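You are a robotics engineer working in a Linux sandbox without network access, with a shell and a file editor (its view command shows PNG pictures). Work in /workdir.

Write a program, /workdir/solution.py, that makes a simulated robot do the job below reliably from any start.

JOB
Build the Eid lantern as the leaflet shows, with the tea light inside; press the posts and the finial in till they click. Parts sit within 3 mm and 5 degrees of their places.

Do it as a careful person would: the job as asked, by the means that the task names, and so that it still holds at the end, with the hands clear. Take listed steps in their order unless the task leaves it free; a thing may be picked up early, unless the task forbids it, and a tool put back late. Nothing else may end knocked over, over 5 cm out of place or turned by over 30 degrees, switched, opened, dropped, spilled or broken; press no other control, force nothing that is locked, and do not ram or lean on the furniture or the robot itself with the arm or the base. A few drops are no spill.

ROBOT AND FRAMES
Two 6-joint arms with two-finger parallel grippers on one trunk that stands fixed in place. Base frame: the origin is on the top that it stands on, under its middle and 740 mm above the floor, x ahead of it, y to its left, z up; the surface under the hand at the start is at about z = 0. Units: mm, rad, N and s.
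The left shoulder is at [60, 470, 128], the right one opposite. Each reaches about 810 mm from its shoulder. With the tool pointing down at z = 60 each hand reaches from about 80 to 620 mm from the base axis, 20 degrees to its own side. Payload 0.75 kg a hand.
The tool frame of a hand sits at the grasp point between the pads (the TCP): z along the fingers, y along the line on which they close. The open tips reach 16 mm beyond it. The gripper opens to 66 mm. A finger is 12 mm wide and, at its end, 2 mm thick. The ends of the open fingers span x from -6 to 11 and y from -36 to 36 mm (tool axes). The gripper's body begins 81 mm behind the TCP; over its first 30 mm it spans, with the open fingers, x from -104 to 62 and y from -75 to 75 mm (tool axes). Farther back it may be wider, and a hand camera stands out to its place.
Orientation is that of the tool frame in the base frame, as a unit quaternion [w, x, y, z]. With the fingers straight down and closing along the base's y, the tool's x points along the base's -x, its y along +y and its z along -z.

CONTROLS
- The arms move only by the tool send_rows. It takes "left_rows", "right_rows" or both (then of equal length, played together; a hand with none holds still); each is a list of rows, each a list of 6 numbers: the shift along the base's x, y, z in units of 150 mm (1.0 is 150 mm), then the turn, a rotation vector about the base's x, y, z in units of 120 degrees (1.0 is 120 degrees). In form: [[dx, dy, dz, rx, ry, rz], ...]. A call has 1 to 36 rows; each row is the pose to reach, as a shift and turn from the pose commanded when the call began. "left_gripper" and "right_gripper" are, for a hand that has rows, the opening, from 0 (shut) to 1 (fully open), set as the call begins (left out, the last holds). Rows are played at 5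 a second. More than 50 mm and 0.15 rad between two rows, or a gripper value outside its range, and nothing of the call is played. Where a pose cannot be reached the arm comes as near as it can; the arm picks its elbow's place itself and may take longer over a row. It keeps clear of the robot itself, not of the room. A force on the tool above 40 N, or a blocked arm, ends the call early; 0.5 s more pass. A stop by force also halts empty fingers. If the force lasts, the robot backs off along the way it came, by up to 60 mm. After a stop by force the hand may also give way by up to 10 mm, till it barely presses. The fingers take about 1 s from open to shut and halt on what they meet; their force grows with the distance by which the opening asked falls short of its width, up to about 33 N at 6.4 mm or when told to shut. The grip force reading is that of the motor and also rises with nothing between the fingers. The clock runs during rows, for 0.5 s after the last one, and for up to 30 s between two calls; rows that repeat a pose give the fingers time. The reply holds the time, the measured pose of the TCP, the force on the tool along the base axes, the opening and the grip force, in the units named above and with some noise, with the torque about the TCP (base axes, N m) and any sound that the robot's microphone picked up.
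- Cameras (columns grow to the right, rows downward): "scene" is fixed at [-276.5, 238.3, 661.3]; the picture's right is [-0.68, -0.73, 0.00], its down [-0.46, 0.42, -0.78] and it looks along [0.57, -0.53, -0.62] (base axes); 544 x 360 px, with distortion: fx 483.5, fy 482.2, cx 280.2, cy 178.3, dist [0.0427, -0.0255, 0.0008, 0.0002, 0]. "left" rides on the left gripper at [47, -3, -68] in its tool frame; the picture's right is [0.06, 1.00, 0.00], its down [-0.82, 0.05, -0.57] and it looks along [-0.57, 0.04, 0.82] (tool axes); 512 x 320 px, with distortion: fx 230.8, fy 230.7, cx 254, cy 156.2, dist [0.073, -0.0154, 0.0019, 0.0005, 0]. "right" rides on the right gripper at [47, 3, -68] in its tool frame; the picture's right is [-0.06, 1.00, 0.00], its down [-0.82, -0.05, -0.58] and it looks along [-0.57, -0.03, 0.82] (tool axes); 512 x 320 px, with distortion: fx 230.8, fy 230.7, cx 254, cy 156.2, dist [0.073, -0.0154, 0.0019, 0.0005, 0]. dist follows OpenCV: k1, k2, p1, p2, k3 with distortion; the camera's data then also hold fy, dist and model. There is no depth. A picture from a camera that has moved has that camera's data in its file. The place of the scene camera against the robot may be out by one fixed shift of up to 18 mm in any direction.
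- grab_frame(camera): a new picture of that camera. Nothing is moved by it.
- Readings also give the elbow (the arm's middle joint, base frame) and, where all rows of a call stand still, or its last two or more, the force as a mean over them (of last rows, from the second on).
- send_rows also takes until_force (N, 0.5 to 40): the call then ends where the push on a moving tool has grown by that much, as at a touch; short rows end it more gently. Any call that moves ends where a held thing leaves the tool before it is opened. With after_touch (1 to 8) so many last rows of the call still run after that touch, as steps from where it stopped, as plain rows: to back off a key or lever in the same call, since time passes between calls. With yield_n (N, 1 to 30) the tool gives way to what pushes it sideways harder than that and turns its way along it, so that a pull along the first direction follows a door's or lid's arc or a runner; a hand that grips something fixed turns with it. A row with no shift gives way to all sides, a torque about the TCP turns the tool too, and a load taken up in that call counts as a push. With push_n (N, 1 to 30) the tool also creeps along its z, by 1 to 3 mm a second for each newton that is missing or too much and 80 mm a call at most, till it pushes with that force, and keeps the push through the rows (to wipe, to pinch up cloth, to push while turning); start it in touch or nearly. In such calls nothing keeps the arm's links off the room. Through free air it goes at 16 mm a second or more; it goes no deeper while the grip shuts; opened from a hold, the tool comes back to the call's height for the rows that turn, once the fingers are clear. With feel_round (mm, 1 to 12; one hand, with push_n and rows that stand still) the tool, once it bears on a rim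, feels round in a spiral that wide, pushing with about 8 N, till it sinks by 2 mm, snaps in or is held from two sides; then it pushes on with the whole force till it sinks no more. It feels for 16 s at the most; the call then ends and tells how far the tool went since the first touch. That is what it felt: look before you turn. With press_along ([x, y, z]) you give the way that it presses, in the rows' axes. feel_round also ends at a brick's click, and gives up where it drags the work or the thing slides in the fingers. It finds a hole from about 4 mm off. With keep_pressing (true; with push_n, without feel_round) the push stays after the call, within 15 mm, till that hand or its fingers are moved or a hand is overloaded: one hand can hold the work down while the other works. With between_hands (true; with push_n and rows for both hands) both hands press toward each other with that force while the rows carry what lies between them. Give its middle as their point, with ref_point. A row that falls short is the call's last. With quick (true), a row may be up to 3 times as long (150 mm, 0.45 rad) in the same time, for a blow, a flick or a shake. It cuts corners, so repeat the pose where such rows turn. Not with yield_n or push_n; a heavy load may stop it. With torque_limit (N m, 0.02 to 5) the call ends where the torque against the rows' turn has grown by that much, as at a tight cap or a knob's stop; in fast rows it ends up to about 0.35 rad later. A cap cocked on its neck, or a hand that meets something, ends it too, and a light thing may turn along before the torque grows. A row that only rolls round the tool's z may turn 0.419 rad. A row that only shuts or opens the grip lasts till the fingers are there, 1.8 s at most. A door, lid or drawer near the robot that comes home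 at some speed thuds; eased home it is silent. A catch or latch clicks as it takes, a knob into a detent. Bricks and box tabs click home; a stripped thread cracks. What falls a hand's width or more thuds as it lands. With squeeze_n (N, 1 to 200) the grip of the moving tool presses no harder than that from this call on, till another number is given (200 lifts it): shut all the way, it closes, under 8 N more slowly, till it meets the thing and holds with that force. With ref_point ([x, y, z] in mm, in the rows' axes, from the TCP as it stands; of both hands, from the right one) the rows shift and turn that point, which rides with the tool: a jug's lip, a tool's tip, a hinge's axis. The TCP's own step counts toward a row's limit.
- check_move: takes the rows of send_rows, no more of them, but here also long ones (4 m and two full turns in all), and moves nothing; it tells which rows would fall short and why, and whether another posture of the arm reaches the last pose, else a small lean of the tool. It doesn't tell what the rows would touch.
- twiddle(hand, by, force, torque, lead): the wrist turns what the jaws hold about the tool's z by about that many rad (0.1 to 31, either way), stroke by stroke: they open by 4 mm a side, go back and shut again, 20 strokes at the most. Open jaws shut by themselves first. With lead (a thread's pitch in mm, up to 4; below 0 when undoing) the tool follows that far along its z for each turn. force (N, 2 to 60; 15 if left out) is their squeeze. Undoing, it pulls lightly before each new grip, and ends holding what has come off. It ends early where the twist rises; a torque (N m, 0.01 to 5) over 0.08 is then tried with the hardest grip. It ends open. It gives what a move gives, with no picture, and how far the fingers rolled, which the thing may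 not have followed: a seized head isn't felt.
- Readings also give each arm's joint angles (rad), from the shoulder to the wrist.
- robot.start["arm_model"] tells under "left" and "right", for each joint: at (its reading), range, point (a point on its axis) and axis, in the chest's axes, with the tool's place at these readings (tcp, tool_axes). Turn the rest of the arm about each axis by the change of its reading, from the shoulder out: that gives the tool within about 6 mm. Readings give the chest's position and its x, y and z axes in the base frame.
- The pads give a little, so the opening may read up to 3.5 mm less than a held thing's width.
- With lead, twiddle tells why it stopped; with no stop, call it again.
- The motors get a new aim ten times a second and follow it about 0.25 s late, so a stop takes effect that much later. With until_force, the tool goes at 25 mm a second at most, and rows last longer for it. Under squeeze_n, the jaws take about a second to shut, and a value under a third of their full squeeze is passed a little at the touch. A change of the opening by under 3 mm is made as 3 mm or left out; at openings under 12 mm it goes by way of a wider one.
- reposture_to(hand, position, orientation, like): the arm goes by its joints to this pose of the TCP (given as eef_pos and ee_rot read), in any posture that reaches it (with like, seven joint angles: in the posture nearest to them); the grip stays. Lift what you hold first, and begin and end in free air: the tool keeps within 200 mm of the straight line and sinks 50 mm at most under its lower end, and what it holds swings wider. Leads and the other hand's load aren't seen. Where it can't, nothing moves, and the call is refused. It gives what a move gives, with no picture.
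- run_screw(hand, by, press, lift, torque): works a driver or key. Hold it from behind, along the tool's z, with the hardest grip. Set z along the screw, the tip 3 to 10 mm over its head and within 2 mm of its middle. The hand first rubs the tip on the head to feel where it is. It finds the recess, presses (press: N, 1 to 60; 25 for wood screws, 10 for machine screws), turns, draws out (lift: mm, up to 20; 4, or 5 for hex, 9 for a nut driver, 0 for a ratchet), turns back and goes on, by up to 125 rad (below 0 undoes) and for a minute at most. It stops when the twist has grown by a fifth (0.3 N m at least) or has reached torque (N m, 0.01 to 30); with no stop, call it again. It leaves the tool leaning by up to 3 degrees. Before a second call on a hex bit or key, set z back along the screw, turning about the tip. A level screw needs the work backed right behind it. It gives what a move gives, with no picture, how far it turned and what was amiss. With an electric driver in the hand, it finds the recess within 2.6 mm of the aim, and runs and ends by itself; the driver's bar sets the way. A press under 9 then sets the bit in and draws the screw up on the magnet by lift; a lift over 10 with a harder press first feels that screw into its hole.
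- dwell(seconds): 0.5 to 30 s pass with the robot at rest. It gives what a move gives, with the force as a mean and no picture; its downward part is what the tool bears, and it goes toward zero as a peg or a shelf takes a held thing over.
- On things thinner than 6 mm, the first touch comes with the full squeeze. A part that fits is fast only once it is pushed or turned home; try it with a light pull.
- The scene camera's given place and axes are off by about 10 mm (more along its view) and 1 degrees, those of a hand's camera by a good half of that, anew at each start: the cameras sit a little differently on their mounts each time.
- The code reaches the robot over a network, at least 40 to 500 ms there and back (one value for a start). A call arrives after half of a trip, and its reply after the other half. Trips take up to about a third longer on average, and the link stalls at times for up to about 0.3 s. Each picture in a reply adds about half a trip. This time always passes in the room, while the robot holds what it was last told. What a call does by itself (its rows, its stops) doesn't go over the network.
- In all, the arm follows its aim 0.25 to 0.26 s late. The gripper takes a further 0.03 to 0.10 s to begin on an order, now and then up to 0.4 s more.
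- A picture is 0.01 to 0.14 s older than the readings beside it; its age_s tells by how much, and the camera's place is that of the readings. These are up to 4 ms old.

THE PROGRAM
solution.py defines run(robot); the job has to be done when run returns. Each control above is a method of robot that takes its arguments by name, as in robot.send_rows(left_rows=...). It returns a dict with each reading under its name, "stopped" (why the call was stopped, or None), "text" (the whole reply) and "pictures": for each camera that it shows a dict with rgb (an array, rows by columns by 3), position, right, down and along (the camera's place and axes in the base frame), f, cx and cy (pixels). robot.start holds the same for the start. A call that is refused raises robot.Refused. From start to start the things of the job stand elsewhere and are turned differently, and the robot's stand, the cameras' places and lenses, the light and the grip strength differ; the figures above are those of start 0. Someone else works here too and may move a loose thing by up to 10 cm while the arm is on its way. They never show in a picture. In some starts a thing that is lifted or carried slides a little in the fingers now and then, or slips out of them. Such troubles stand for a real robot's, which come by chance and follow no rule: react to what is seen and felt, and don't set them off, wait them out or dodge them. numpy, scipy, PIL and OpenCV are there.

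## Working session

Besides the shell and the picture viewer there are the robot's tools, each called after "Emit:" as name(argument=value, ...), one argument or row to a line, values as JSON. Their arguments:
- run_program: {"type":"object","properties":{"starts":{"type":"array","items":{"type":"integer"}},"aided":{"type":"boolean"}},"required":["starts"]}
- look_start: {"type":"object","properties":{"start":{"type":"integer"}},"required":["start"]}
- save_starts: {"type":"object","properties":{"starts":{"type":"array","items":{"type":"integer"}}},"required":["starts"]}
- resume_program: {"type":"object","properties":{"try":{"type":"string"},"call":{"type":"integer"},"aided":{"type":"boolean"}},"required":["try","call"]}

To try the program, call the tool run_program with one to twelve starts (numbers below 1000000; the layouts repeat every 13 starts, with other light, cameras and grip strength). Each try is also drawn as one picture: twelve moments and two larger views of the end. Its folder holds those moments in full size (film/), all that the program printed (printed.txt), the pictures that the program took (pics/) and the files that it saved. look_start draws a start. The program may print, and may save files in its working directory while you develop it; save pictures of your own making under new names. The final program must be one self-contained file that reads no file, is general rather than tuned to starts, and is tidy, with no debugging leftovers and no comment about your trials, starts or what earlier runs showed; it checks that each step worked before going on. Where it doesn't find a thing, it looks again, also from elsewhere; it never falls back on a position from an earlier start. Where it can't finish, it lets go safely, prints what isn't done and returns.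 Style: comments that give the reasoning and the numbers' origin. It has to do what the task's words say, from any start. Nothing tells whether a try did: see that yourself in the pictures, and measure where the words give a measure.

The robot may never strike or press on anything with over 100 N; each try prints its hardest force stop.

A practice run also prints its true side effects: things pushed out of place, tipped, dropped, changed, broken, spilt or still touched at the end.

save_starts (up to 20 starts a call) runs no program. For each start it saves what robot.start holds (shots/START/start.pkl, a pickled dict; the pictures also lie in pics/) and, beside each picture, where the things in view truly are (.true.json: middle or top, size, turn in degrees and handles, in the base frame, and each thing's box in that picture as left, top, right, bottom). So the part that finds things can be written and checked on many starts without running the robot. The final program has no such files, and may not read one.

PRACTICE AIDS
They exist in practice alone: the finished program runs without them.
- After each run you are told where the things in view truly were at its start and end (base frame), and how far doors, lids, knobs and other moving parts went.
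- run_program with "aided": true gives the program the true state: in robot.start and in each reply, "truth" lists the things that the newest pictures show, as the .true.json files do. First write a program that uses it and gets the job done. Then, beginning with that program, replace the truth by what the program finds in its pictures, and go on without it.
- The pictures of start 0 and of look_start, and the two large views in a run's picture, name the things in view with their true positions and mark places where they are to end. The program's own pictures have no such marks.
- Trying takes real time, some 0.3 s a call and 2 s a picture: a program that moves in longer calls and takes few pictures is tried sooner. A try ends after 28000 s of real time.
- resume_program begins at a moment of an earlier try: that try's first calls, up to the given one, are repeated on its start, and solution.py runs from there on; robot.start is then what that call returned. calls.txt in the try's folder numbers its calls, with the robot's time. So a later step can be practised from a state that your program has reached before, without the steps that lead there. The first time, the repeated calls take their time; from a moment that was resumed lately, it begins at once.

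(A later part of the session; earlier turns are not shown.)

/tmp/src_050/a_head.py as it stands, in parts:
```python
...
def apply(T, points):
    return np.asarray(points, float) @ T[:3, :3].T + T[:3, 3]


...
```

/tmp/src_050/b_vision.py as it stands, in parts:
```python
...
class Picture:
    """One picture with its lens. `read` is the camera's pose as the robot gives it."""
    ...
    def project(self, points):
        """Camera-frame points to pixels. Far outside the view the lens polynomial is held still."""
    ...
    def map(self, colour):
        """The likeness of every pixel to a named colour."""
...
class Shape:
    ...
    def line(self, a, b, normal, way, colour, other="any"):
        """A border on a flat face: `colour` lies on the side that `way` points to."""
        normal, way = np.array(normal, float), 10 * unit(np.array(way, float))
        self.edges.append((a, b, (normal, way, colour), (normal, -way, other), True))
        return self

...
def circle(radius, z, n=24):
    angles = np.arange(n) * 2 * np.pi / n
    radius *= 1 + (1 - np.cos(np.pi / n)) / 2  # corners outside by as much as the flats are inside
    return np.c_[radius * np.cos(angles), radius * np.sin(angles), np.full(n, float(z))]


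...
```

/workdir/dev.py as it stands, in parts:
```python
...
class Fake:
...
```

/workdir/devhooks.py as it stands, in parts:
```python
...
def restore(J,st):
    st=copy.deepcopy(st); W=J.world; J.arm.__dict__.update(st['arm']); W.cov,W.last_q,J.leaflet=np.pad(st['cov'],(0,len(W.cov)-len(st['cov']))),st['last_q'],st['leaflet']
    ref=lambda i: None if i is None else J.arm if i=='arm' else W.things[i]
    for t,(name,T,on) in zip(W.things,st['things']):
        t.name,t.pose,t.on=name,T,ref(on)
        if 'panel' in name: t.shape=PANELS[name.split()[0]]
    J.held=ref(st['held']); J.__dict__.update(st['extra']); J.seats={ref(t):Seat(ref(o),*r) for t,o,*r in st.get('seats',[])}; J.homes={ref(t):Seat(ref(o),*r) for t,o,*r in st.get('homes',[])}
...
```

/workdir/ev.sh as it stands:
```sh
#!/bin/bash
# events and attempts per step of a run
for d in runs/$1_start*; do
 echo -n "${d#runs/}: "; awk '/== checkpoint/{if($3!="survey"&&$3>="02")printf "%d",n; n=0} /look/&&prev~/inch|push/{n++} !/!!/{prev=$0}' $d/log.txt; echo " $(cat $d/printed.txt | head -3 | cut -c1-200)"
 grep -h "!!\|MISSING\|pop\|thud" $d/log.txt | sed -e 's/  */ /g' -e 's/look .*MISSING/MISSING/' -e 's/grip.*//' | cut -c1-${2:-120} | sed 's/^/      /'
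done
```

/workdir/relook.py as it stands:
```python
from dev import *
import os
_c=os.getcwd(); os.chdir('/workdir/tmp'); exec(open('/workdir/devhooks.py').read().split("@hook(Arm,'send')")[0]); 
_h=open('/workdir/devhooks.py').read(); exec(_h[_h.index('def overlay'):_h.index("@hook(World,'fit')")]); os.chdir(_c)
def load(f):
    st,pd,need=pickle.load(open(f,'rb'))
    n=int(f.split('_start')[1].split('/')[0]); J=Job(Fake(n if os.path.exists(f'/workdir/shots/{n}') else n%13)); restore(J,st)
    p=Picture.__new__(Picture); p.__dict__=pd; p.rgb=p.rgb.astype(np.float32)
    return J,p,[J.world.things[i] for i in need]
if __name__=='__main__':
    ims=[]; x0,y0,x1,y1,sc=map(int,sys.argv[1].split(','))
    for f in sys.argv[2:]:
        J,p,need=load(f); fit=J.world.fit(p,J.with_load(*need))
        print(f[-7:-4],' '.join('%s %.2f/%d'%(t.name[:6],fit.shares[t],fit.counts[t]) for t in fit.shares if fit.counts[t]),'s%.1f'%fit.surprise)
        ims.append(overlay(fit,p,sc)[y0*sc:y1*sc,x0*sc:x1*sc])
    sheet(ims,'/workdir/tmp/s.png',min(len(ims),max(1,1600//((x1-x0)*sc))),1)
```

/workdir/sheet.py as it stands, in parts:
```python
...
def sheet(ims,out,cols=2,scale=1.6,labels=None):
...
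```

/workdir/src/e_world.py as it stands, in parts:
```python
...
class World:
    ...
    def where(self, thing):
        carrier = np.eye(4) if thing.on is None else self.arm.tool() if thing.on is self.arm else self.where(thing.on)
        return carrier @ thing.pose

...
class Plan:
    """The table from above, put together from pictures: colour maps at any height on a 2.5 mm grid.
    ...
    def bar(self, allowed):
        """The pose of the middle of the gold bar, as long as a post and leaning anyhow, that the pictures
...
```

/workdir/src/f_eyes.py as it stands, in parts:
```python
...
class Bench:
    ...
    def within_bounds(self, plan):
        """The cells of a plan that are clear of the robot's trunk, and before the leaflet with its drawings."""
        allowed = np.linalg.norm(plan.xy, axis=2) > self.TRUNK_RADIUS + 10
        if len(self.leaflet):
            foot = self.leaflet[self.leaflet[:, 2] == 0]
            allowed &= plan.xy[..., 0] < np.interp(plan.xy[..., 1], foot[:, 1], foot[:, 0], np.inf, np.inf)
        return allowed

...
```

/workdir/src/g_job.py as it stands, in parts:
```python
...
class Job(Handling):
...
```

```bash
cd /workdir; ./ev.sh 051 230 | grep -v "SLIDE\|MISSING\|thud\|SEARCH\|found post"
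```

```text
051_start77: 1120 Stopped: the post is nowhere to be seen. Not in place: post.
       !! DROP 3 6
       37 !! find_post True 1.2s (array([307.7 , -96.66, 74.22]), array([-0.08, 0.01, -1. ])) true [([304.0, -91.0, 56.0], -99.0, 0)]
       48 !! find_post False 1.1s None true [([304.0, -91.0, 56.0], -99.0, 0)]
       50 !! find_post True 1.4s (array([307.43, -95.73, 53.81]), array([ 0.03, -0. , 1. ])) true [([304.0, -91.0, 56.0], -99.0, 0)]
       !! LAY post [ 405. -150. 12.] tilt 0 
       !! DROP 18 20
      129 !! find_post True 1.6s (array([ 270.93, -278.83, 2.67]), array([-0.99, -0.13, -0.01])) true [([270.0, -273.0, 8.0], -91.0, 90)]
       !! LAY post [ 430. -175. 12.] tilt 0 
      159 !! find_post True 1.4s (array([ 447.16, -203.53, 6.2 ]), array([-0.06, -1. , -0.01])) true [([442.0, -195.0, 8.0], -2.0, 90)]
       !! Trouble the hand finds no way to take the post
       !! SHOVE post [ 449.73 -159.61 6.58]
      175 !! find_post True 1.4s (array([ 438.57, -261.96, 41.87]), array([-0.25, 0.45, 0.86])) true [([446.0, -281.0, 8.0], 1.0, 90)]
      186 !! find_post True 1.9s (array([ 440.93, -290.85, 20.01]), array([ 0.07, -0.97, -0.23])) true [([446.0, -281.0, 8.0], 1.0, 90)]
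       !! Trouble the hand finds no way to take the post
       !! SHOVE post [ 437.79 -248.17 30.23]
      202 !! find_post True 1.6s (array([ 435.69, -235.22, 61.55]), array([ 0.26, -0.34, -0.9 ])) true [([450.0, -196.0, 8.0], -3.0, 90)]
      215 !! find_post True 1.4s (array([ 453.54, -205.88, 12.38]), array([-0.05, -1. , -0.05])) true [([450.0, -196.0, 8.0], -3.0, 90)]
       !! LAY post [ 430. -175. 12.] tilt 0 
       !! DROP 6 6
      295 !! find_post False 0.7s None true [([184.0, -152.0, 16.0], -70.0, 99)]
      297 !! find_post False 2.0s None true [([184.0, -152.0, 16.0], -70.0, 99)]
      299 !! find_post False 1.5s None true [([184.0, -152.0, 16.0], -70.0, 99)]
      301 !! find_post True 3.4s (array([ 184.51, -155.07, 15.02]), array([-0.93, -0.32, -0.16])) true [([184.0, -152.0, 16.0], -70.0, 99)]
       !! LAY post [ 180. -150. 12.] tilt 0 
      311 508.8 !! LOST post held [-71.7 64.42 67.93] [-50.32 -86.46 -25.09] o0.0 stopped in row 5 (right hand): the held thing left the tool; the commanded pose is now the measured one 
      332 !! find_post False 1.6s None true [([176.0, -124.0, 8.0], 105.0, 90)]
      334 !! find_post True 2.5s (array([ 167.23, -131.12, 14.42]), array([0.97, 0.22, 0.07])) true [([176.0, -124.0, 8.0], 105.0, 90)]
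       !! Trouble there is no free spot for the post
       !! LAY post [ 82.59 -140.89 8. ] tilt 90 
       !! LAY post [ 130. -150. 12.] tilt 0 
       !! Lost the post is not where it was
      431 !! find_post True 1.8s (array([251.6 , -95.29, 27.61]), array([ 0.02, -1. , 0.01])) true [([249.0, -90.0, 27.0], -104.0, 91)]
       !! Trouble there is no free spot for the post
       !! LAY post [142.39 -76.62 8. ] tilt 90 
       !! LAY post [ 130. -100. 12.] tilt 0 
       !! DROP 2 20
       !! Trouble there is no free way to [288. 149. 250.]
      533 !! find_post True 1.2s (array([135.27, 33.19, 45.92]), array([ 0.55, -0.4 , 0.73])) true [([156.0, 43.0, 18.0], -102.0, 101)]
       !! Trouble there is no free way to [175. 167. 250.]
       !! Trouble there is no free way to [ 47. 167. 250.]
      564 !! find_post True 1.4s (array([132.7 , 39.65, 43.2 ]), array([ 0.51, -0.28, 0.81])) true [([156.0, 43.0, 18.0], -102.0, 101)]
       !! Trouble the post could not be 
       !! SHOVE post [113.39 56.36 -3.09]
       !! Trouble there is no free way to [176. 164. 250.]
      589 !! find_post False 1.3s None true [([151.0, -23.0, 18.0], -53.0, 101)]
      591 !! find_post False 1.3s None true [([151.0, -23.0, 18.0], -53.0, 101)]
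       !! Trouble the arm was stopped on its way (out of reach)
       !! Trouble the arm was stopped on its way (out of reach)
       !! Trouble the arm was stopped on its way (out of reach)
       !! Trouble the arm was stopped on its way (out of reach)
      597 !! find_post False 1.5s None true [([151.0, -23.0, 18.0], -53.0, 101)]
      599 !! find_post False 0.6s None true [([151.0, -23.0, 18.0], -53.0, 101)]
      601 !! find_post False 0.6s None true [([151.0, -23.0, 18.0], -53.0, 101)]
      603 !! find_post False 0.6s None true [([151.0, -23.0, 18.0], -53.0, 101)]
      605 !! find_post False 0.6s None true [([151.0, -23.0, 18.0], -53.0, 101)]
      607 !! find_post False 0.6s None true [([151.0, -23.0, 18.0], -53.0, 101)]
       log(' !! SHOVE',part.name,part.pose[:3,3]); old(s,part); log(' shoved to',part.pose[:3,3])
051_start78: 10 Stopped: there is no free spot for the post. Not in place: post, post, post.
       23 47.6 
       !! DROP 11 21
       33 !! find_post True 1.4s (array([228.65, -76.35, 6.2 ]), array([-0.9 , -0.44, -0. ])) true [([237.0, -85.0, 8.0], -57.0, 90)]
       !! LAY post [ 230. -100. 12.] tilt 0 
       96 170.1 
       !! DROP 13 22
      106 !! find_post False 1.2s None true [([421.0, -214.0, 8.0], 130.0, 90)]
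      108 !! find_post False 1.5s None true [([421.0, -214.0, 8.0], 130.0, 90)]
      110 !! find_post True 2.0s (array([ 416.3 , -204.34, 9.74]), array([-0.76, -0.64, 0.04])) true [([421.0, -214.0, 8.0], 130.0, 90)]
      123 !! find_post True 1.2s (array([ 415.03, -194.92, 43.55]), array([ 0.64, 0.25, -0.73])) true [([421.0, -214.0, 8.0], 130.0, 90)]
       !! Trouble the hand finds no way to take the post
       !! SHOVE post [ 386.87 -206.11 75.45]
      142 !! find_post True 1.4s (array([ 402.6 , -205.75, 20.77]), array([-0.63, -0.73, 0.27])) true [([403.0, -214.0, 8.0], 140.0, 90)]
       !! LAY post [ 355. -325. 20.] tilt 0 
      171 !! find_post True 1.3s (array([ 317.82, -272.18, 44.76]), array([-0.71, 0.53, -0.46])) true [([323.0, -278.0, 16.0], -129.0, 90)]
       !! Trouble the hand finds no way to take the post
       !! SHOVE post [ 349.05 -295.71 64.93]
      189 !! find_post True 1.3s (array([ 291.72, -286.84, 36.54]), array([-0.71, 0.54, 0.45])) true [([290.0, -292.0, 16.0], -125.0, 90)]
       !! LAY post [ 255. -325. 20.] tilt 0 
      219 !! find_post True 1.4s (array([ 238.28, -394.38, 28.63]), array([-0.85, -0.47, -0.26])) true [([244.0, -400.0, 16.0], 119.0, 90)]
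       !! Trouble the hand finds no way to take the post
       !! SHOVE post [ 275.49 -373.79 39.92]
      !! MOVED lantern roof [ 306. -448. 37.] -> [ 348. -414. 37.] yaw -156.0 tilt 4
      !! MOVED crescent finial [ 375. -267. 9.] -> [ 384. -233. 9.] yaw 82.0 tilt 90
      !! MOVED lantern parts board [ 284. -346. 10.] -> [ 318. -310. 10.] yaw -96.0 tilt 0
      235 !! find_post True 2.6s (array([ 291.43, -338.91, 37.83]), array([-0.64, -0.25, 0.72])) true [([284.0, -350.0, 16.0], 113.0, 90)]
      248 !! find_post True 1.3s (array([ 280.9 , -343.48, 20.7 ]), array([-0.91, -0.41, -0.04])) true [([284.0, -350.0, 16.0], 113.0, 90)]
       !! Trouble the hand finds no way to take the post
       !! SHOVE post [ 321.08 -325.65 22.65]
      !! MOVED lantern roof [ 351. -414. 37.] -> [ 345. -403. 37.] yaw -155.0 tilt 4
      !! MOVED crescent finial [ 384. -233. 9.] -> [ 385. -222. 9.] yaw 78.0 tilt 91
      !! MOVED lantern parts board [ 319. -310. 10.] -> [ 316. -296. 10.] yaw -98.0 tilt 0
      265 !! find_post False 1.9s None true [([259.0, -292.0, 16.0], 168.0, 90)]
      267 !! find_post False 3.5s None true [([259.0, -292.0, 16.0], 168.0, 90)]
      269 !! find_post True 2.6s (array([ 255.73, -285.83, 23.09]), array([-0.19, -0.98, -0.01])) true [([259.0, -292.0, 16.0], 168.0, 90)]
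       !! Trouble there is no free spot for the post
       !! Trouble there is no free spot for the post
       !! LAY post [ 266.78 -242.92 19.71] tilt 90 
      297 !! find_post False 3.0s None true [([265.0, -291.0, 16.0], 168.0, 90)]
      299 !! find_post False 2.1s None true [([265.0, -291.0, 16.0], 168.0, 90)]
      301 !! find_post True 3.0s (array([ 260.81, -284.8 , 21.85]), array([-0.19, -0.98, -0.01])) true [([265.0, -291.0, 16.0], 168.0, 90)]
       !! Trouble there is no free spot for the post
       !! Trouble there is no free spot for the post
       !! LAY post [ 269.76 -241.84 20.47] tilt 90 
051_start79: 1111 The lantern is built.
       !! DROP 5 9
       38 !! find_post True 1.1s (array([401.22, -59.07, 21.83]), array([-0.61, -0.71, 0.35])) true [([397.0, -66.0, 19.0], -86.0, 77)]
       !! Trouble there is no free way to [557. -27. 250.]
       !! Trouble there is no free way to [493. 84. 250.]
       51 !! find_post True 1.5s (array([394.54, -66.51, 32.31]), array([ 0.66, 0.75, -0.09])) true [([397.0, -66.0, 19.0], -86.0, 77)]
       !! Trouble the hand finds no way to take the post
       !! SHOVE post [365.56 -99.4 36.11]
       67 !! find_post True 1.4s (array([389.72, -50.55, 17.67]), array([-0.73, -0.67, 0.13])) true [([384.0, -59.0, 21.0], -86.0, 76)]
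       !! Trouble the hand cannot reach [380. -68. 34.]
       !! SHOVE post [429.39 -17.21 26.66]
       !! Trouble there is no free way to [557. -17. 250.]
       !! Trouble there is no free way to [493. 94. 250.]
       !! Trouble there is no free way to [365. 94. 250.]
       80 !! find_post True 1.7s (array([383.15, -60.09, 29.21]), array([ 0.74, 0.67, -0.08])) true [([384.0, -59.0, 21.0], -86.0, 76)]
       !! Trouble there is no free spot for the post
       !! LAY post [ 148.26 -111.37 8. ] tilt 90 
       !! LAY post [ 155. -125. 12.] tilt 0 
       !! DROP 18 19
      182 !! find_post True 1.9s (array([ 418.33, -265.62, 5.8 ]), array([ 0.88, -0.48, -0.02])) true [([417.0, -267.0, 8.0], -119.0, 90)]
       !! Trouble there is no free spot for the post
       !! LAY post [ 230.45 -306.67 8. ] tilt 90 
       !! LAY post [ 230. -300. 12.] tilt 0 
       !! DROP 6 8
      282 !! find_post False 0.6s None true [([272.0, -74.0, 19.0], 94.0, 77)]
      284 !! find_post False 0.8s None true [([272.0, -74.0, 19.0], 94.0, 77)]
      286 !! find_post True 2.0s (array([270.03, -72.81, 21.68]), array([-0.77, 0.57, 0.28])) true [([272.0, -74.0, 19.0], 94.0, 77)]
       !! Trouble there is no free spot for the post
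       !! LAY post [ 141.37 -181.74 8. ] tilt 90 
       !! LAY post [ 155. -175. 12.] tilt 0 
       !! DROP 1 8
051_start80: 110 Stopped: the post could not be gripped. Not in place: post, post.
       !! DROP 2 10
       47 !! find_post True 1.1s (array([ 349. , -116.39, 38.3 ]), array([-0.55, 0.34, 0.77])) true [([349.0, -116.0, 11.0], 42.0, 93)]
       58 !! find_post True 1.3s (array([ 358.92, -116.2 , 8.58]), array([ 0.66, -0.75, -0.06])) true [([349.0, -116.0, 11.0], 42.0, 93)]
       !! Trouble the hand finds no way to take the post
       !! SHOVE post [329.72 -83.4 11.26]
       74 !! find_post True 1.4s (array([ 379.36, -105.2 , 37.63]), array([ 0.7 , -0.43, -0.56])) true [([392.0, -110.0, 8.0], 39.0, 90)]
       87 !! find_post True 1.2s (array([ 400.37, -114.72, 16.74]), array([ 0.63, -0.74, -0.23])) true [([392.0, -110.0, 8.0], 39.0, 90)]
       !! Trouble there is no free spot for the post
       !! LAY post [114.1 -77.6 8. ] tilt 90 
       !! LAY post [ 130. -100. 12.] tilt 0 
       !! DROP 2 20
       !! Trouble there is no free way to [341. 112. 250.]
      184 !! find_post True 1.2s (array([305.61, -48.07, 26.04]), array([ 0.46, -0.88, 0.09])) true [([296.0, -46.0, 29.0], -154.0, 90)]
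       !! LAY post [ 155. -100. 12.] tilt 0 
       !! DROP 4 10
      263 !! find_post True 2.4s (array([318.09, -88.44, 42.46]), array([-0.31, -0.48, 0.82])) true [([318.0, -111.0, 27.0], -173.0, 91)]
      274 !! find_post True 1.6s (array([ 319.82, -100.11, 39.08]), array([-0.28, -0.59, 0.76])) true [([318.0, -111.0, 27.0], -173.0, 91)]
      287 !! find_post True 1.5s (array([316.55, -95.58, 51.62]), array([ 0.28, 0.59, -0.75])) true [([318.0, -111.0, 27.0], -173.0, 91)]
       !! Trouble the hand finds no way to take the post
       !! SHOVE post [ 304.11 -121.64 84.82]
      295 !! find_post True 1.4s (array([319.2 , -93.18, 43.75]), array([-0.32, -0.51, 0.8 ])) true [([318.0, -111.0, 27.0], -173.0, 91)]
      306 !! find_post True 1.4s (array([318.83, -93.54, 43.61]), array([-0.3 , -0.53, 0.79])) true [([318.0, -111.0, 27.0], -173.0, 91)]
      317 !! find_post True 1.8s (array([320.46, -99.39, 37.22]), array([-0.26, -0.63, 0.73])) true [([318.0, -111.0, 27.0], -173.0, 91)]
      330 !! find_post True 1.6s (array([321.17, -88.82, 37.72]), array([-0.29, -0.56, 0.77])) true [([318.0, -111.0, 27.0], -173.0, 91)]
      343 !! find_post True 1.7s (array([317.83, -92.67, 44.32]), array([-0.3 , -0.52, 0.8 ])) true [([318.0, -111.0, 27.0], -173.0, 91)]
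       !! Trouble the post could not be 
       !! SHOVE post [331.01 -69.73 9.16]
      351 !! find_post True 1.6s (array([319.41, -97.28, 39.73]), array([-0.28, -0.58, 0.76])) true [([318.0, -111.0, 27.0], -173.0, 91)]
      364 !! find_post True 1.7s (array([320.13, -90.31, 38.89]), array([-0.27, -0.59, 0.76])) true [([318.0, -111.0, 27.0], -173.0, 91)]
      377 !! find_post True 1.5s (array([315.65, -95.7 , 52.01]), array([ 0.25, 0.62, -0.74])) true [([318.0, -111.0, 27.0], -173.0, 91)]
       !! Trouble the hand finds no way to take the post
       !! SHOVE post [ 304.56 -123.14 84.57]
      385 !! find_post True 1.3s (array([ 327.31, -134.64, 44.6 ]), array([-0.16, -0.33, 0.93])) true [([318.0, -111.0, 27.0], -173.0, 91)]
      396 !! find_post False 0.6s None true [([318.0, -111.0, 27.0], -173.0, 91)]
      398 !! find_post False 1.4s None true [([318.0, -111.0, 27.0], -173.0, 91)]
      400 !! find_post True 1.7s (array([ 329.5 , -112.62, 27.05]), array([ 0.14, -0.99, -0.09])) true [([318.0, -111.0, 27.0], -173.0, 91)]
       !! Trouble the hand finds no way to take the post
       !! SHOVE post [323.15 -69.25 30.82]
      416 !! find_post True 1.2s (array([306.8 , -78.74, 38.23]), array([-0.32, -0.64, 0.7 ])) true [([300.0, -102.0, 27.0], 177.0, 91)]
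      427 !! find_post True 1.2s (array([306.78, -83.04, 36.28]), array([-0.31, -0.68, 0.66])) true [([300.0, -102.0, 27.0], 177.0, 91)]
      438 !! find_post True 1.6s (array([307.67, -82.19, 33.8 ]), array([-0.31, -0.67, 0.68])) true [([300.0, -102.0, 27.0], 177.0, 91)]
      451 !! find_post True 1.1s (array([306.71, -82.73, 34.39]), array([-0.31, -0.68, 0.66])) true [([300.0, -102.0, 27.0], 177.0, 91)]
      464 !! find_post True 1.2s (array([305.23, -79.42, 37.26]), array([-0.33, -0.63, 0.7 ])) true [([300.0, -102.0, 27.0], 177.0, 91)]
       !! Trouble the post could not be 
       !! SHOVE post [319.65 -51.71 6.27]
      472 !! find_post True 1.4s (array([305.16, -82.91, 35.61]), array([-0.31, -0.66, 0.68])) true [([300.0, -102.0, 27.0], 177.0, 91)]
      485 !! find_post True 1.3s (array([307.79, -84.7 , 38.42]), array([-0.17, -0.79, 0.58])) true [([300.0, -102.0, 27.0], 177.0, 91)]
      496 !! find_post True 1.5s (array([305.51, -86.51, 33.35]), array([-0.3 , -0.71, 0.64])) true [([300.0, -102.0, 27.0], 177.0, 91)]
      509 !! find_post True 1.7s (array([305.47, -86.76, 32.99]), array([-0.3 , -0.71, 0.63])) true [([300.0, -102.0, 27.0], 177.0, 91)]
      522 !! find_post True 1.9s (array([305.28, -85.33, 33.8 ]), array([-0.3 , -0.69, 0.66])) true [([300.0, -102.0, 27.0], 177.0, 91)]
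       !! Trouble the post could not be 
```

```bash
cd /workdir; cat > t_fall.py <<'E'
from relook import *
import re
def loadf(f):
    st,D,i,tr=pickle.load(open(f,'rb'))
    n=int(f.split('_start')[1].split('/')[0]); J=Job(Fake(n%13)); restore(J,st); P=[]
    for d in D:
        p=Picture.__new__(Picture); p.__dict__=d; p.rgb=p.rgb.astype(np.float32); P.append(p)
    post=J.world.things[i]
    known=[apply(J.world.where(t),(0,0,44)) for t in J.posts if t is not post and J.world.known(t)]
    true=[t for t in tr[-1] if all(np.linalg.norm(np.array(t['centre'])-k)>25 for k in known)]
    return J,P,post,(true[0] if true else None)
if __name__=='__main__':
    ims=[]
    for f in sys.argv[1:]:
        J,P,post,true=loadf(f); W=J.world; post.pose=post.on=None
        plan=Plan(W,P,*J.AREA,[t for t in W.things if W.known(t) and t not in (J.base,J.rack,J.board)])
        M=plan.bar(J.within_bounds(plan)); print(f,true,None if M is None else (M[:3,3],M[:3,2]))
        for pic,C,free in plan.views:
            im=(pic.rgb*(0.45+0.55*free[...,None])).clip(0,255).astype(np.uint8)[:,:,::-1].copy()
            im[pic.map('gold')*free>0.4]=(0,220,255)
            if M is not None:
                a,b=pic.project(apply(C@M,[(0,0,-50),(0,0,50)])).astype(int); cv2.line(im,tuple(map(int,a)),tuple(map(int,b)),(0,0,255),1)
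            if true: cv2.circle(im,tuple(map(int,pic.project(apply(C,true['centre'])))),3,(255,0,0),-1)
            ims.append(im)
        ims+=[ims[-1]*0]*(-len(ims)%4)
    sheet(ims,'/tmp/a.png',4,1)
E
python3 t_fall.py runs/051_start80/fall_047.pkl runs/051_start80/fall_274.pkl runs/051_start78/fall_171.pkl runs/051_start77/fall_175.pkl runs/051_start77/fall_533.pkl
```

```text
runs/051_start80/fall_047.pkl {'name': 'lantern post', 'centre': [349.0, -116.0, 11.0], 'size': [16.0, 16.0, 112.0], 'yaw': 42.0, 'tilt': 93, 'foot_top_z': [0.0, 22.0]} (array([ 343.35, -111.47,   46.41]), array([-0.61,  0.31,  0.73]))
runs/051_start80/fall_274.pkl {'name': 'lantern post', 'centre': [318.0, -111.0, 27.0], 'size': [16.0, 16.0, 112.0], 'yaw': -173.0, 'tilt': 91, 'foot_top_z': [18.0, 35.0]} (array([321.18, -96.27,  46.7 ]), array([-0.23, -0.53,  0.81]))
runs/051_start78/fall_171.pkl {'name': 'lantern post', 'centre': [323.0, -278.0, 16.0], 'size': [16.0, 16.0, 112.0], 'yaw': -129.0, 'tilt': 90, 'foot_top_z': [8.0, 24.0]} (array([ 311.73, -267.84,   41.79]), array([-0.67,  0.56, -0.49]))
runs/051_start77/fall_175.pkl {'name': 'lantern post', 'centre': [446.0, -281.0, 8.0], 'size': [16.0, 16.0, 112.0], 'yaw': 1.0, 'tilt': 90, 'foot_top_z': [0.0, 16.0]} (array([ 437.85, -256.89,   50.96]), array([-0.25,  0.36,  0.9 ]))
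runs/051_start77/fall_533.pkl {'name': 'lantern post', 'centre': [156.0, 43.0, 18.0], 'size': [16.0, 16.0, 112.0], 'yaw': -102.0, 'tilt': 101, 'foot_top_z': [0.0, 37.0]} (array([133.95,  30.91,  49.92]), array([-0.51,  0.44, -0.74]))
```

View /tmp/a.png

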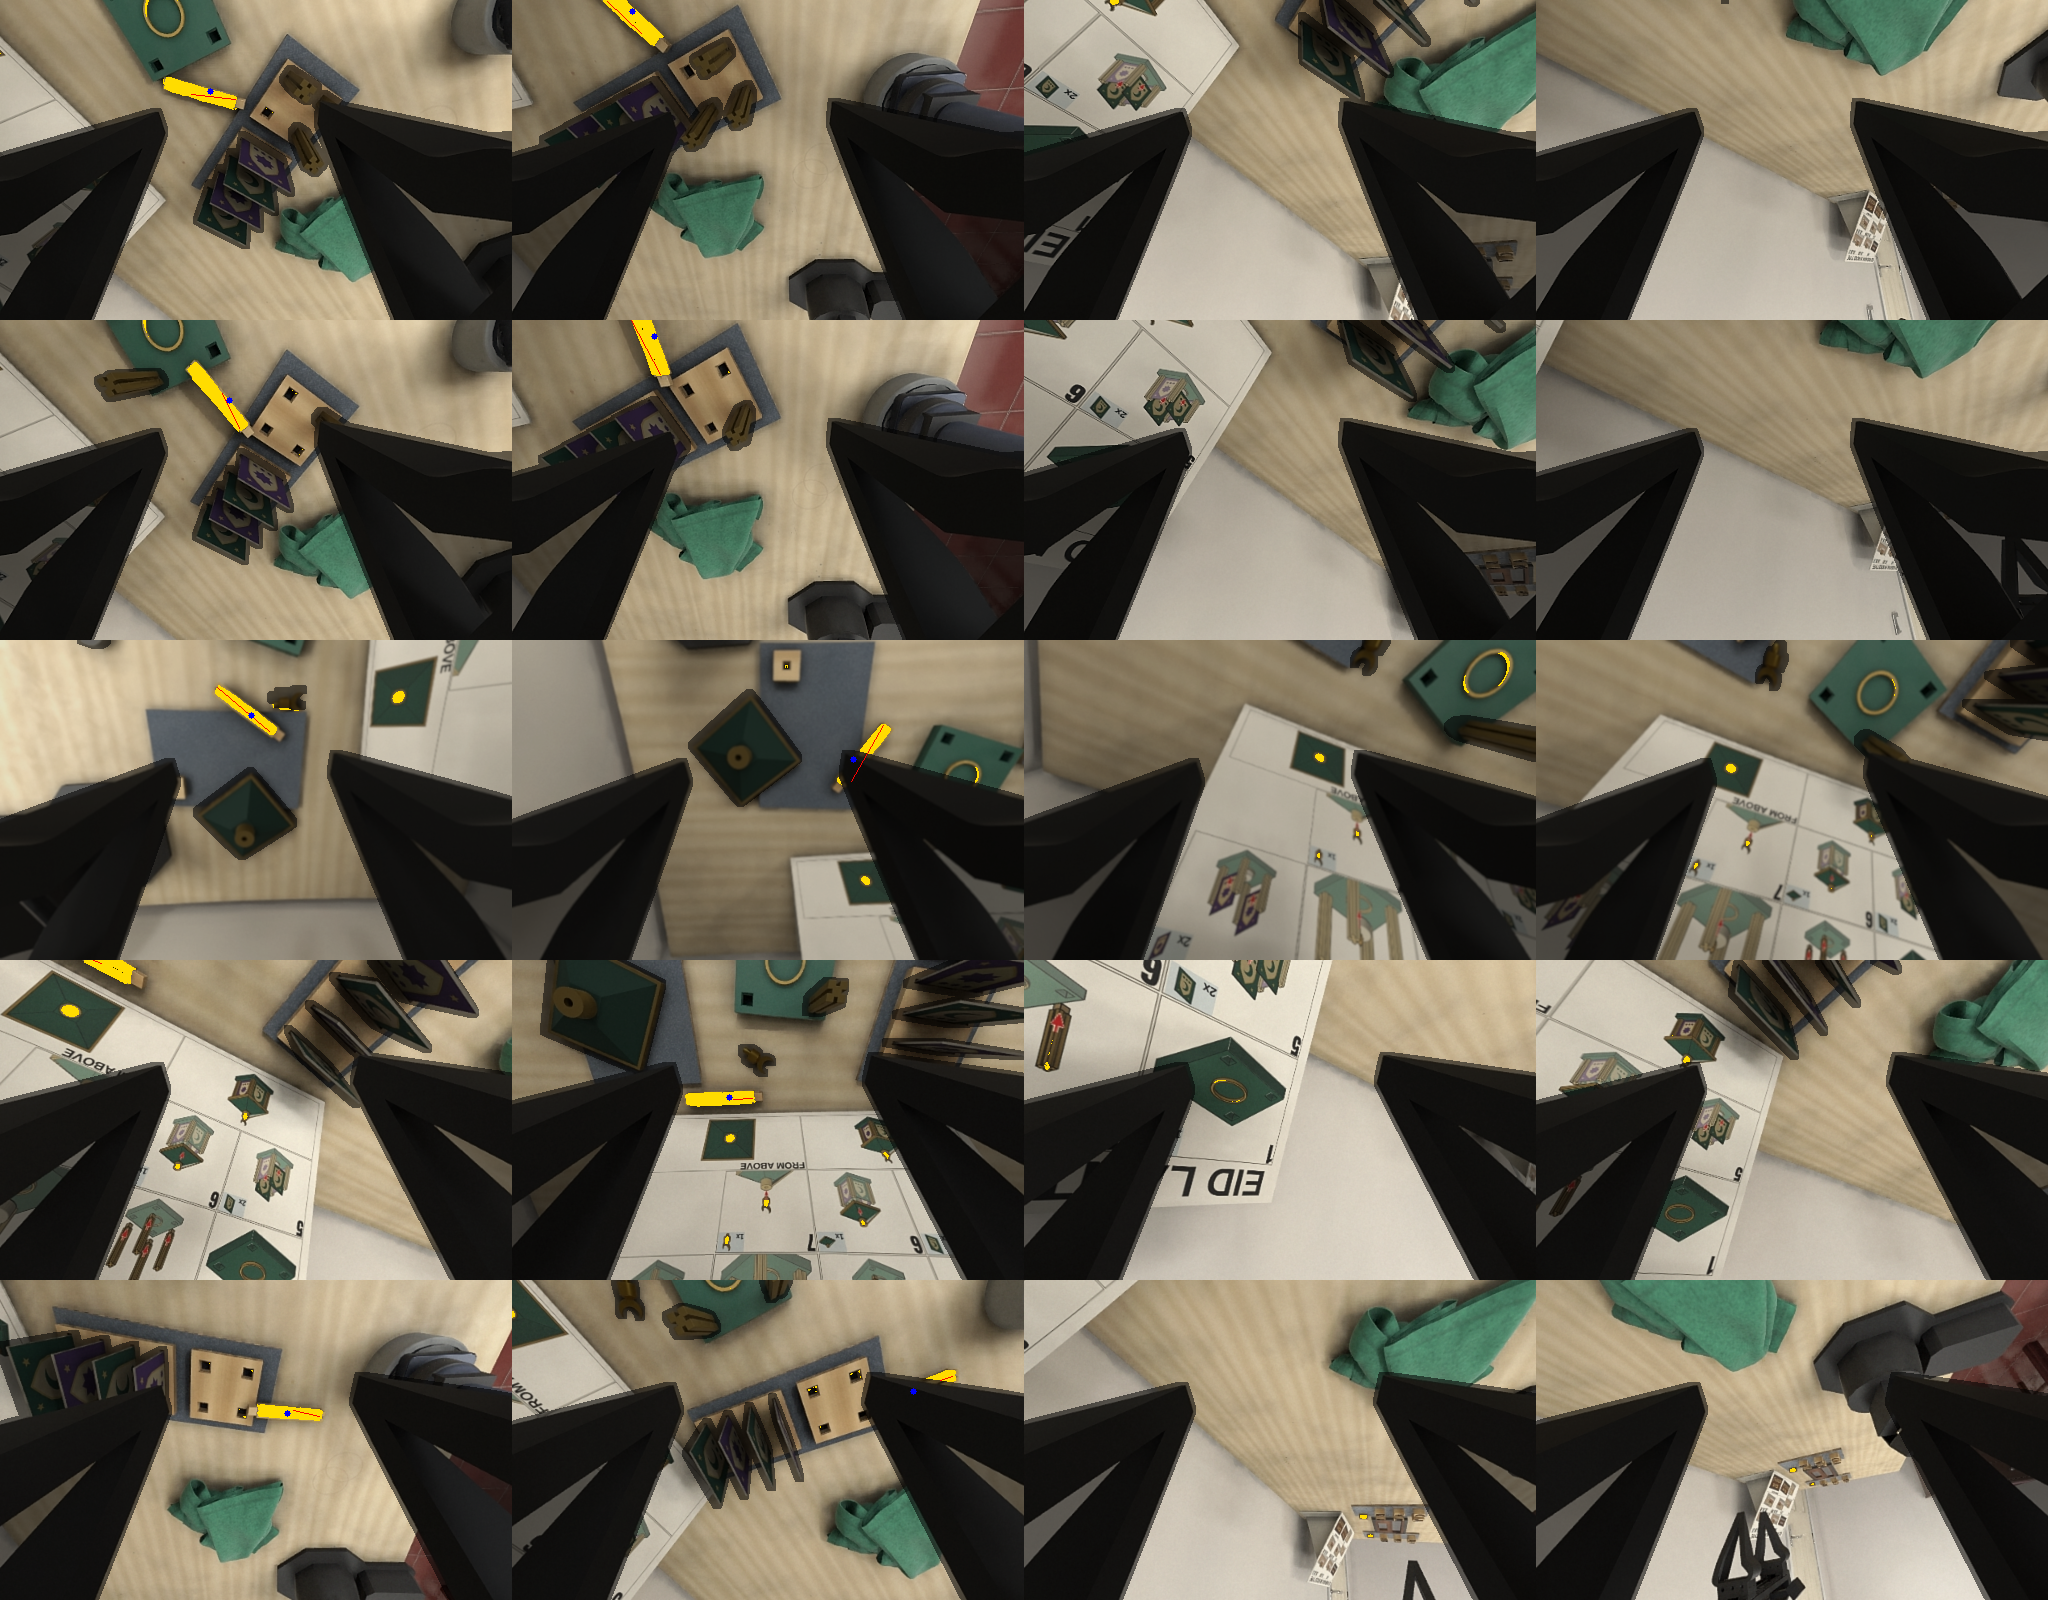

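```bash
cd /workdir; sed -n '/^591/,/^597/p' runs/051_start77/log.txt | cut -c1-420; grep -n "LAY" -A14 runs/051_start77/log.txt | sed -n 15,32p | cut -c1-200;  grep -n "LAY" -A14 runs/051_start78/log.txt | sed -n 15,50p | cut -c1-200
```

```text
591   !! find_post False 1.3s None true [([151.0, -23.0, 18.0], -53.0, 101)]
592  932.4 travel   tool [ -9.4  46.8 259.3] F [ 0.3 -2.1 -0.7] o65.5 out of reach right hand out of reach, approached as far as the arm can: row 2 (row 2: the arm would meet the robot's body; short by 22.0 mm and 0.052 rad)
   !! Trouble the arm was stopped on its way (out of reach)
593  933.3 travel   tool [ -9.1  46.6 260.1] F [ 0.7 -2.8 -1.2] o65.5 out of reach right hand out of reach, approached as far as the arm can: row 1 (row 1: the arm would meet the robot's body; short by 24.0 mm and 0.035 rad)
   !! Trouble the arm was stopped on its way (out of reach)
594  934.1 travel   tool [ -9.1  46.6 260.4] F [-0.1 -2.8 -1.9] o65.5 out of reach right hand out of reach, approached as far as the arm can: row 1 (row 1: the arm would meet the robot's body; short by 29.0 mm and 0.052 rad)
   !! Trouble the arm was stopped on its way (out of reach)
595  935.0 travel   tool [ -9.3  46.1 261.3] F [-0.5 -2.7 -2.9] o65.5 out of reach right hand out of reach, approached as far as the arm can: row 1 (row 1: the arm would meet the robot's body; short by 26.0 mm and 0.052 rad)
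   !! Trouble the arm was stopped on its way (out of reach)
596  938.6 travel   tool [ 403.9 -120.6  257.2] F [2.9 4.2 1.9] o65.5  
597   !! find_post False 1.5s None true [([151.0, -23.0, 18.0], -53.0, 101)]
75- 73  108.7 straight tool [ 406.1 -145.4  108.6] F [0.4 0.7 0.6] o35.1  
--
146:   !! LAY post [ 430. -175.   12.] tilt 0 grip [-55.69   0.    42.79 -90.88  90.88 -52.25]
147-140  214.6 travel   held [143.81  42.15  34.41] [  0.25   0.04 -14.24] F [ 0.  -0.5  0.9] o14.8  
148-141   look post 0.32/182 s2.2 MISSING ['post'] grip [0. 0. 0. 0. 0. 0.] -> held [144.5   41.76  34.36] [  0.3    0.1  -14.32]
149-141   look post 0.32/182 s2.2 MISSING ['post'] grip [0. 0. 0. 0. 0. 0.] -> held [144.5   41.76  34.36] [  0.3    0.1  -14.32]
150-142  216.4 straight held [139.66  43.32  19.98] [  0.02  -0.12 -13.82] F [0.2 0.3 0.1] o14.8  
151-143  217.4 inch     held [139.53  43.95  15.62] [  0.    -0.23 -13.65] F [-0.5  0.   1.3] o14.8  
152-144  218.5 inch     held [138.95  44.07  13.19] [ -0.08  -0.11 -13.24] F [ 0.8 -0.1  1.3] o14.8  
153-145  219.5 inch     held [139.88  42.75   9.37] [ -0.04  -0.26 -13.34] F [-0.3 -0.3  0.4] o14.8  
154-146  220.8 relax    held [139.86  42.64   9.17] [  0.01  -0.11 -13.26] F [-0.8 -0.3  0.4] o14.8  
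155-147  222.4 grip     held [139.44  43.01   9.65] [ -0.12  -0.19 -13.02] F [-0.5  0.   0.3] o34.8  
156-148  224.2 rise     tool [ 427.9 -183.8  125.3] F [ 0.9 -0.4 -2.3] o34.8  
157-149  231.0 travel   tool [ 431.4 -172.2  160.3] F [-2.4 -2.6 -1.6] o34.8  
158-150   look post 0.29/103 s2.7 MISSING ['post', 'post']  -> tool [ 431.3 -172.2  160.4]
159-150   look post 0.34/112 s2.2 MISSING ['post', 'post']  -> tool [ 431.3 -172.2  160.4]
160-150   !! SEARCH post
--
59- 59   look post 0.90/147 s1.0   -> tool [228.6 -94.5 122. ]
--
161:   !! LAY post [ 355. -325.   20.] tilt 0 grip [-50.68   0.    51.78  90.81  90.81  52.32]
162-151  280.9 travel   held [  61.39 -176.62   44.82] [ -0.17   0.15 -44.9 ] F [1.2 0.3 0.5] o14.9  
163-152   look post 0.55/130 s7.7 MISSING ['post'] grip [0. 0. 0. 0. 0. 0.] -> held [  61.47 -176.53   45.06] [ -0.19   0.2  -44.84]
164-152   look post 0.55/130 s7.7 MISSING ['post'] grip [0. 0. 0. 0. 0. 0.] -> held [  61.47 -176.53   45.06] [ -0.19   0.2  -44.84]
165-153  283.2 straight held [  62.22 -176.95   27.76] [ -0.18   0.26 -44.81] F [0.1 0.1 0.3] o14.9  
166-154  284.4 inch     held [  61.69 -177.31   24.82] [ -0.18   0.22 -44.75] F [0.3 0.2 0.4] o14.9  
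167-155  285.6 inch     held [  62.22 -177.14   21.37] [ -0.19   0.23 -44.78] F [-0.5  0.7  1.2] o14.9  
168-156  286.8 inch     held [  62.6  -177.23   19.34] [ -0.2    0.24 -44.79] F [ 0.2 -0.1  0.6] o14.9  
169-157  288.0 inch     held [  62.49 -177.44   16.45] [-0.48  0.03 44.99] F [0.5 0.  0.5] o14.9  
170-158  289.5 relax    held [  62.5  -177.39   16.36] [ -0.31   0.3  -44.93] F [ 0.9 -0.8  0.2] o14.9  
171-159  291.3 grip     held [  62.5  -177.39   16.25] [ -0.31   0.3  -44.93] F [ 0.5  0.  -0.1] o34.8  
172-160  293.4 rise     tool [ 362.8 -342.7  127.5] F [ 0.4  0.  -1. ] o34.8  
173-161  297.9 travel   tool [ 358.1 -324.1  166.8] F [ 0.5  1.1 -0.8] o34.8  
174-162   look post 0.01/107 s2.2 MISSING ['post', 'post']  -> tool [ 358.4 -323.6  167.2]
175-162   look post 0.00/107 s1.9 MISSING ['post', 'post']  -> tool [ 358.4 -323.6  167.2]
--
216:   !! LAY post [ 255. -325.   20.] tilt 0 grip [-57.05   0.    42.93 -90.93  90.93 -52.2 ]
217-199  371.8 travel   held [ -32.21 -210.5    43.63] [  0.27   0.11 -34.25] F [-1.6 -1.4 -0.2] o14.9  stops so far: 1, the hardest at 50 N
218-200   look post 0.60/224 s4.4 MISSING ['post'] grip [0. 0. 0. 0. 0. 0.] -> held [ -31.93 -210.18   43.92] [  0.28   0.09 -34.2 ]
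219-200   look post 0.60/224 s4.4 MISSING ['post'] grip [0. 0. 0. 0. 0. 0.] -> held [ -31.93 -210.18   43.92] [  0.28   0.09 -34.2 ]
220-201  374.2 straight held [ -32.19 -209.66   27.77] [  0.03   0.19 -34.36] F [-0.1  0.4  0.2] o14.9  stops so far: 1, the hardest at 50 N
221-202  375.4 inch     held [ -31.86 -210.18   24.88] [ -0.15   0.1  -34.44] F [0.8 0.8 0.4] o14.9  stops so far: 1, the hardest at 50 N
222-203  376.6 inch     held [ -32.   -210.1    21.29] [ -0.15   0.09 -34.46] F [-0.2  0.6  0.9] o14.9  stops so far: 1, the hardest at 50 N
223-204  377.8 inch     held [ -31.86 -209.98   18.48] [ -0.02   0.09 -34.51] F [-0.8 -0.1  0.9] o14.9  stops so far: 1, the hardest at 50 N
224-205  379.0 inch     held [ -31.37 -209.87   16.86] [ -0.04   0.05 -34.38] F [0.1 0.7 1.8] o14.9  stops so far: 1, the hardest at 50 N
225-206  380.4 relax    held [ -31.45 -209.96   16.68] [ -0.1    0.15 -34.54] F [ 0.   0.3 -0.5] o14.9  stops so far: 1, the hardest at 50 N
226-207  382.2 grip     held [ -31.48 -209.87   16.68] [ -0.1    0.15 -34.54] F [0.1 0.2 0. ] o34.8  stops so far: 1, the hardest at 50 N
227-208  384.2 rise     tool [ 260.9 -320.8  131.9] F [-0.2  0.5 -1.1] o34.8  stops so far: 1, the hardest at 50 N
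228-209  387.3 travel   tool [ 257.4 -322.6  167.4] F [0.8 0.7 0.3] o34.8  stops so far: 1, the hardest at 50 N
229-210   look post 0.00/105 s0.1 MISSING ['post', 'post']  -> tool [ 257.8 -322.6  167.3]
230-210   look post 0.00/105 s0.1 MISSING ['post', 'post']  -> tool [ 257.8 -322.6  167.3]
--
320:   !! LAY post [ 266.78 -242.92   19.71] tilt 90 grip [-6.91  0.   13.73 69.63 69.63 69.07]
321-279  539.6 travel   held [ -46.87 -127.81   46.17] [-90.62   6.88  19.59] F [-0.5  0.1 -2.4] o15.1  stops so far: 1, the hardest at 50 N
```

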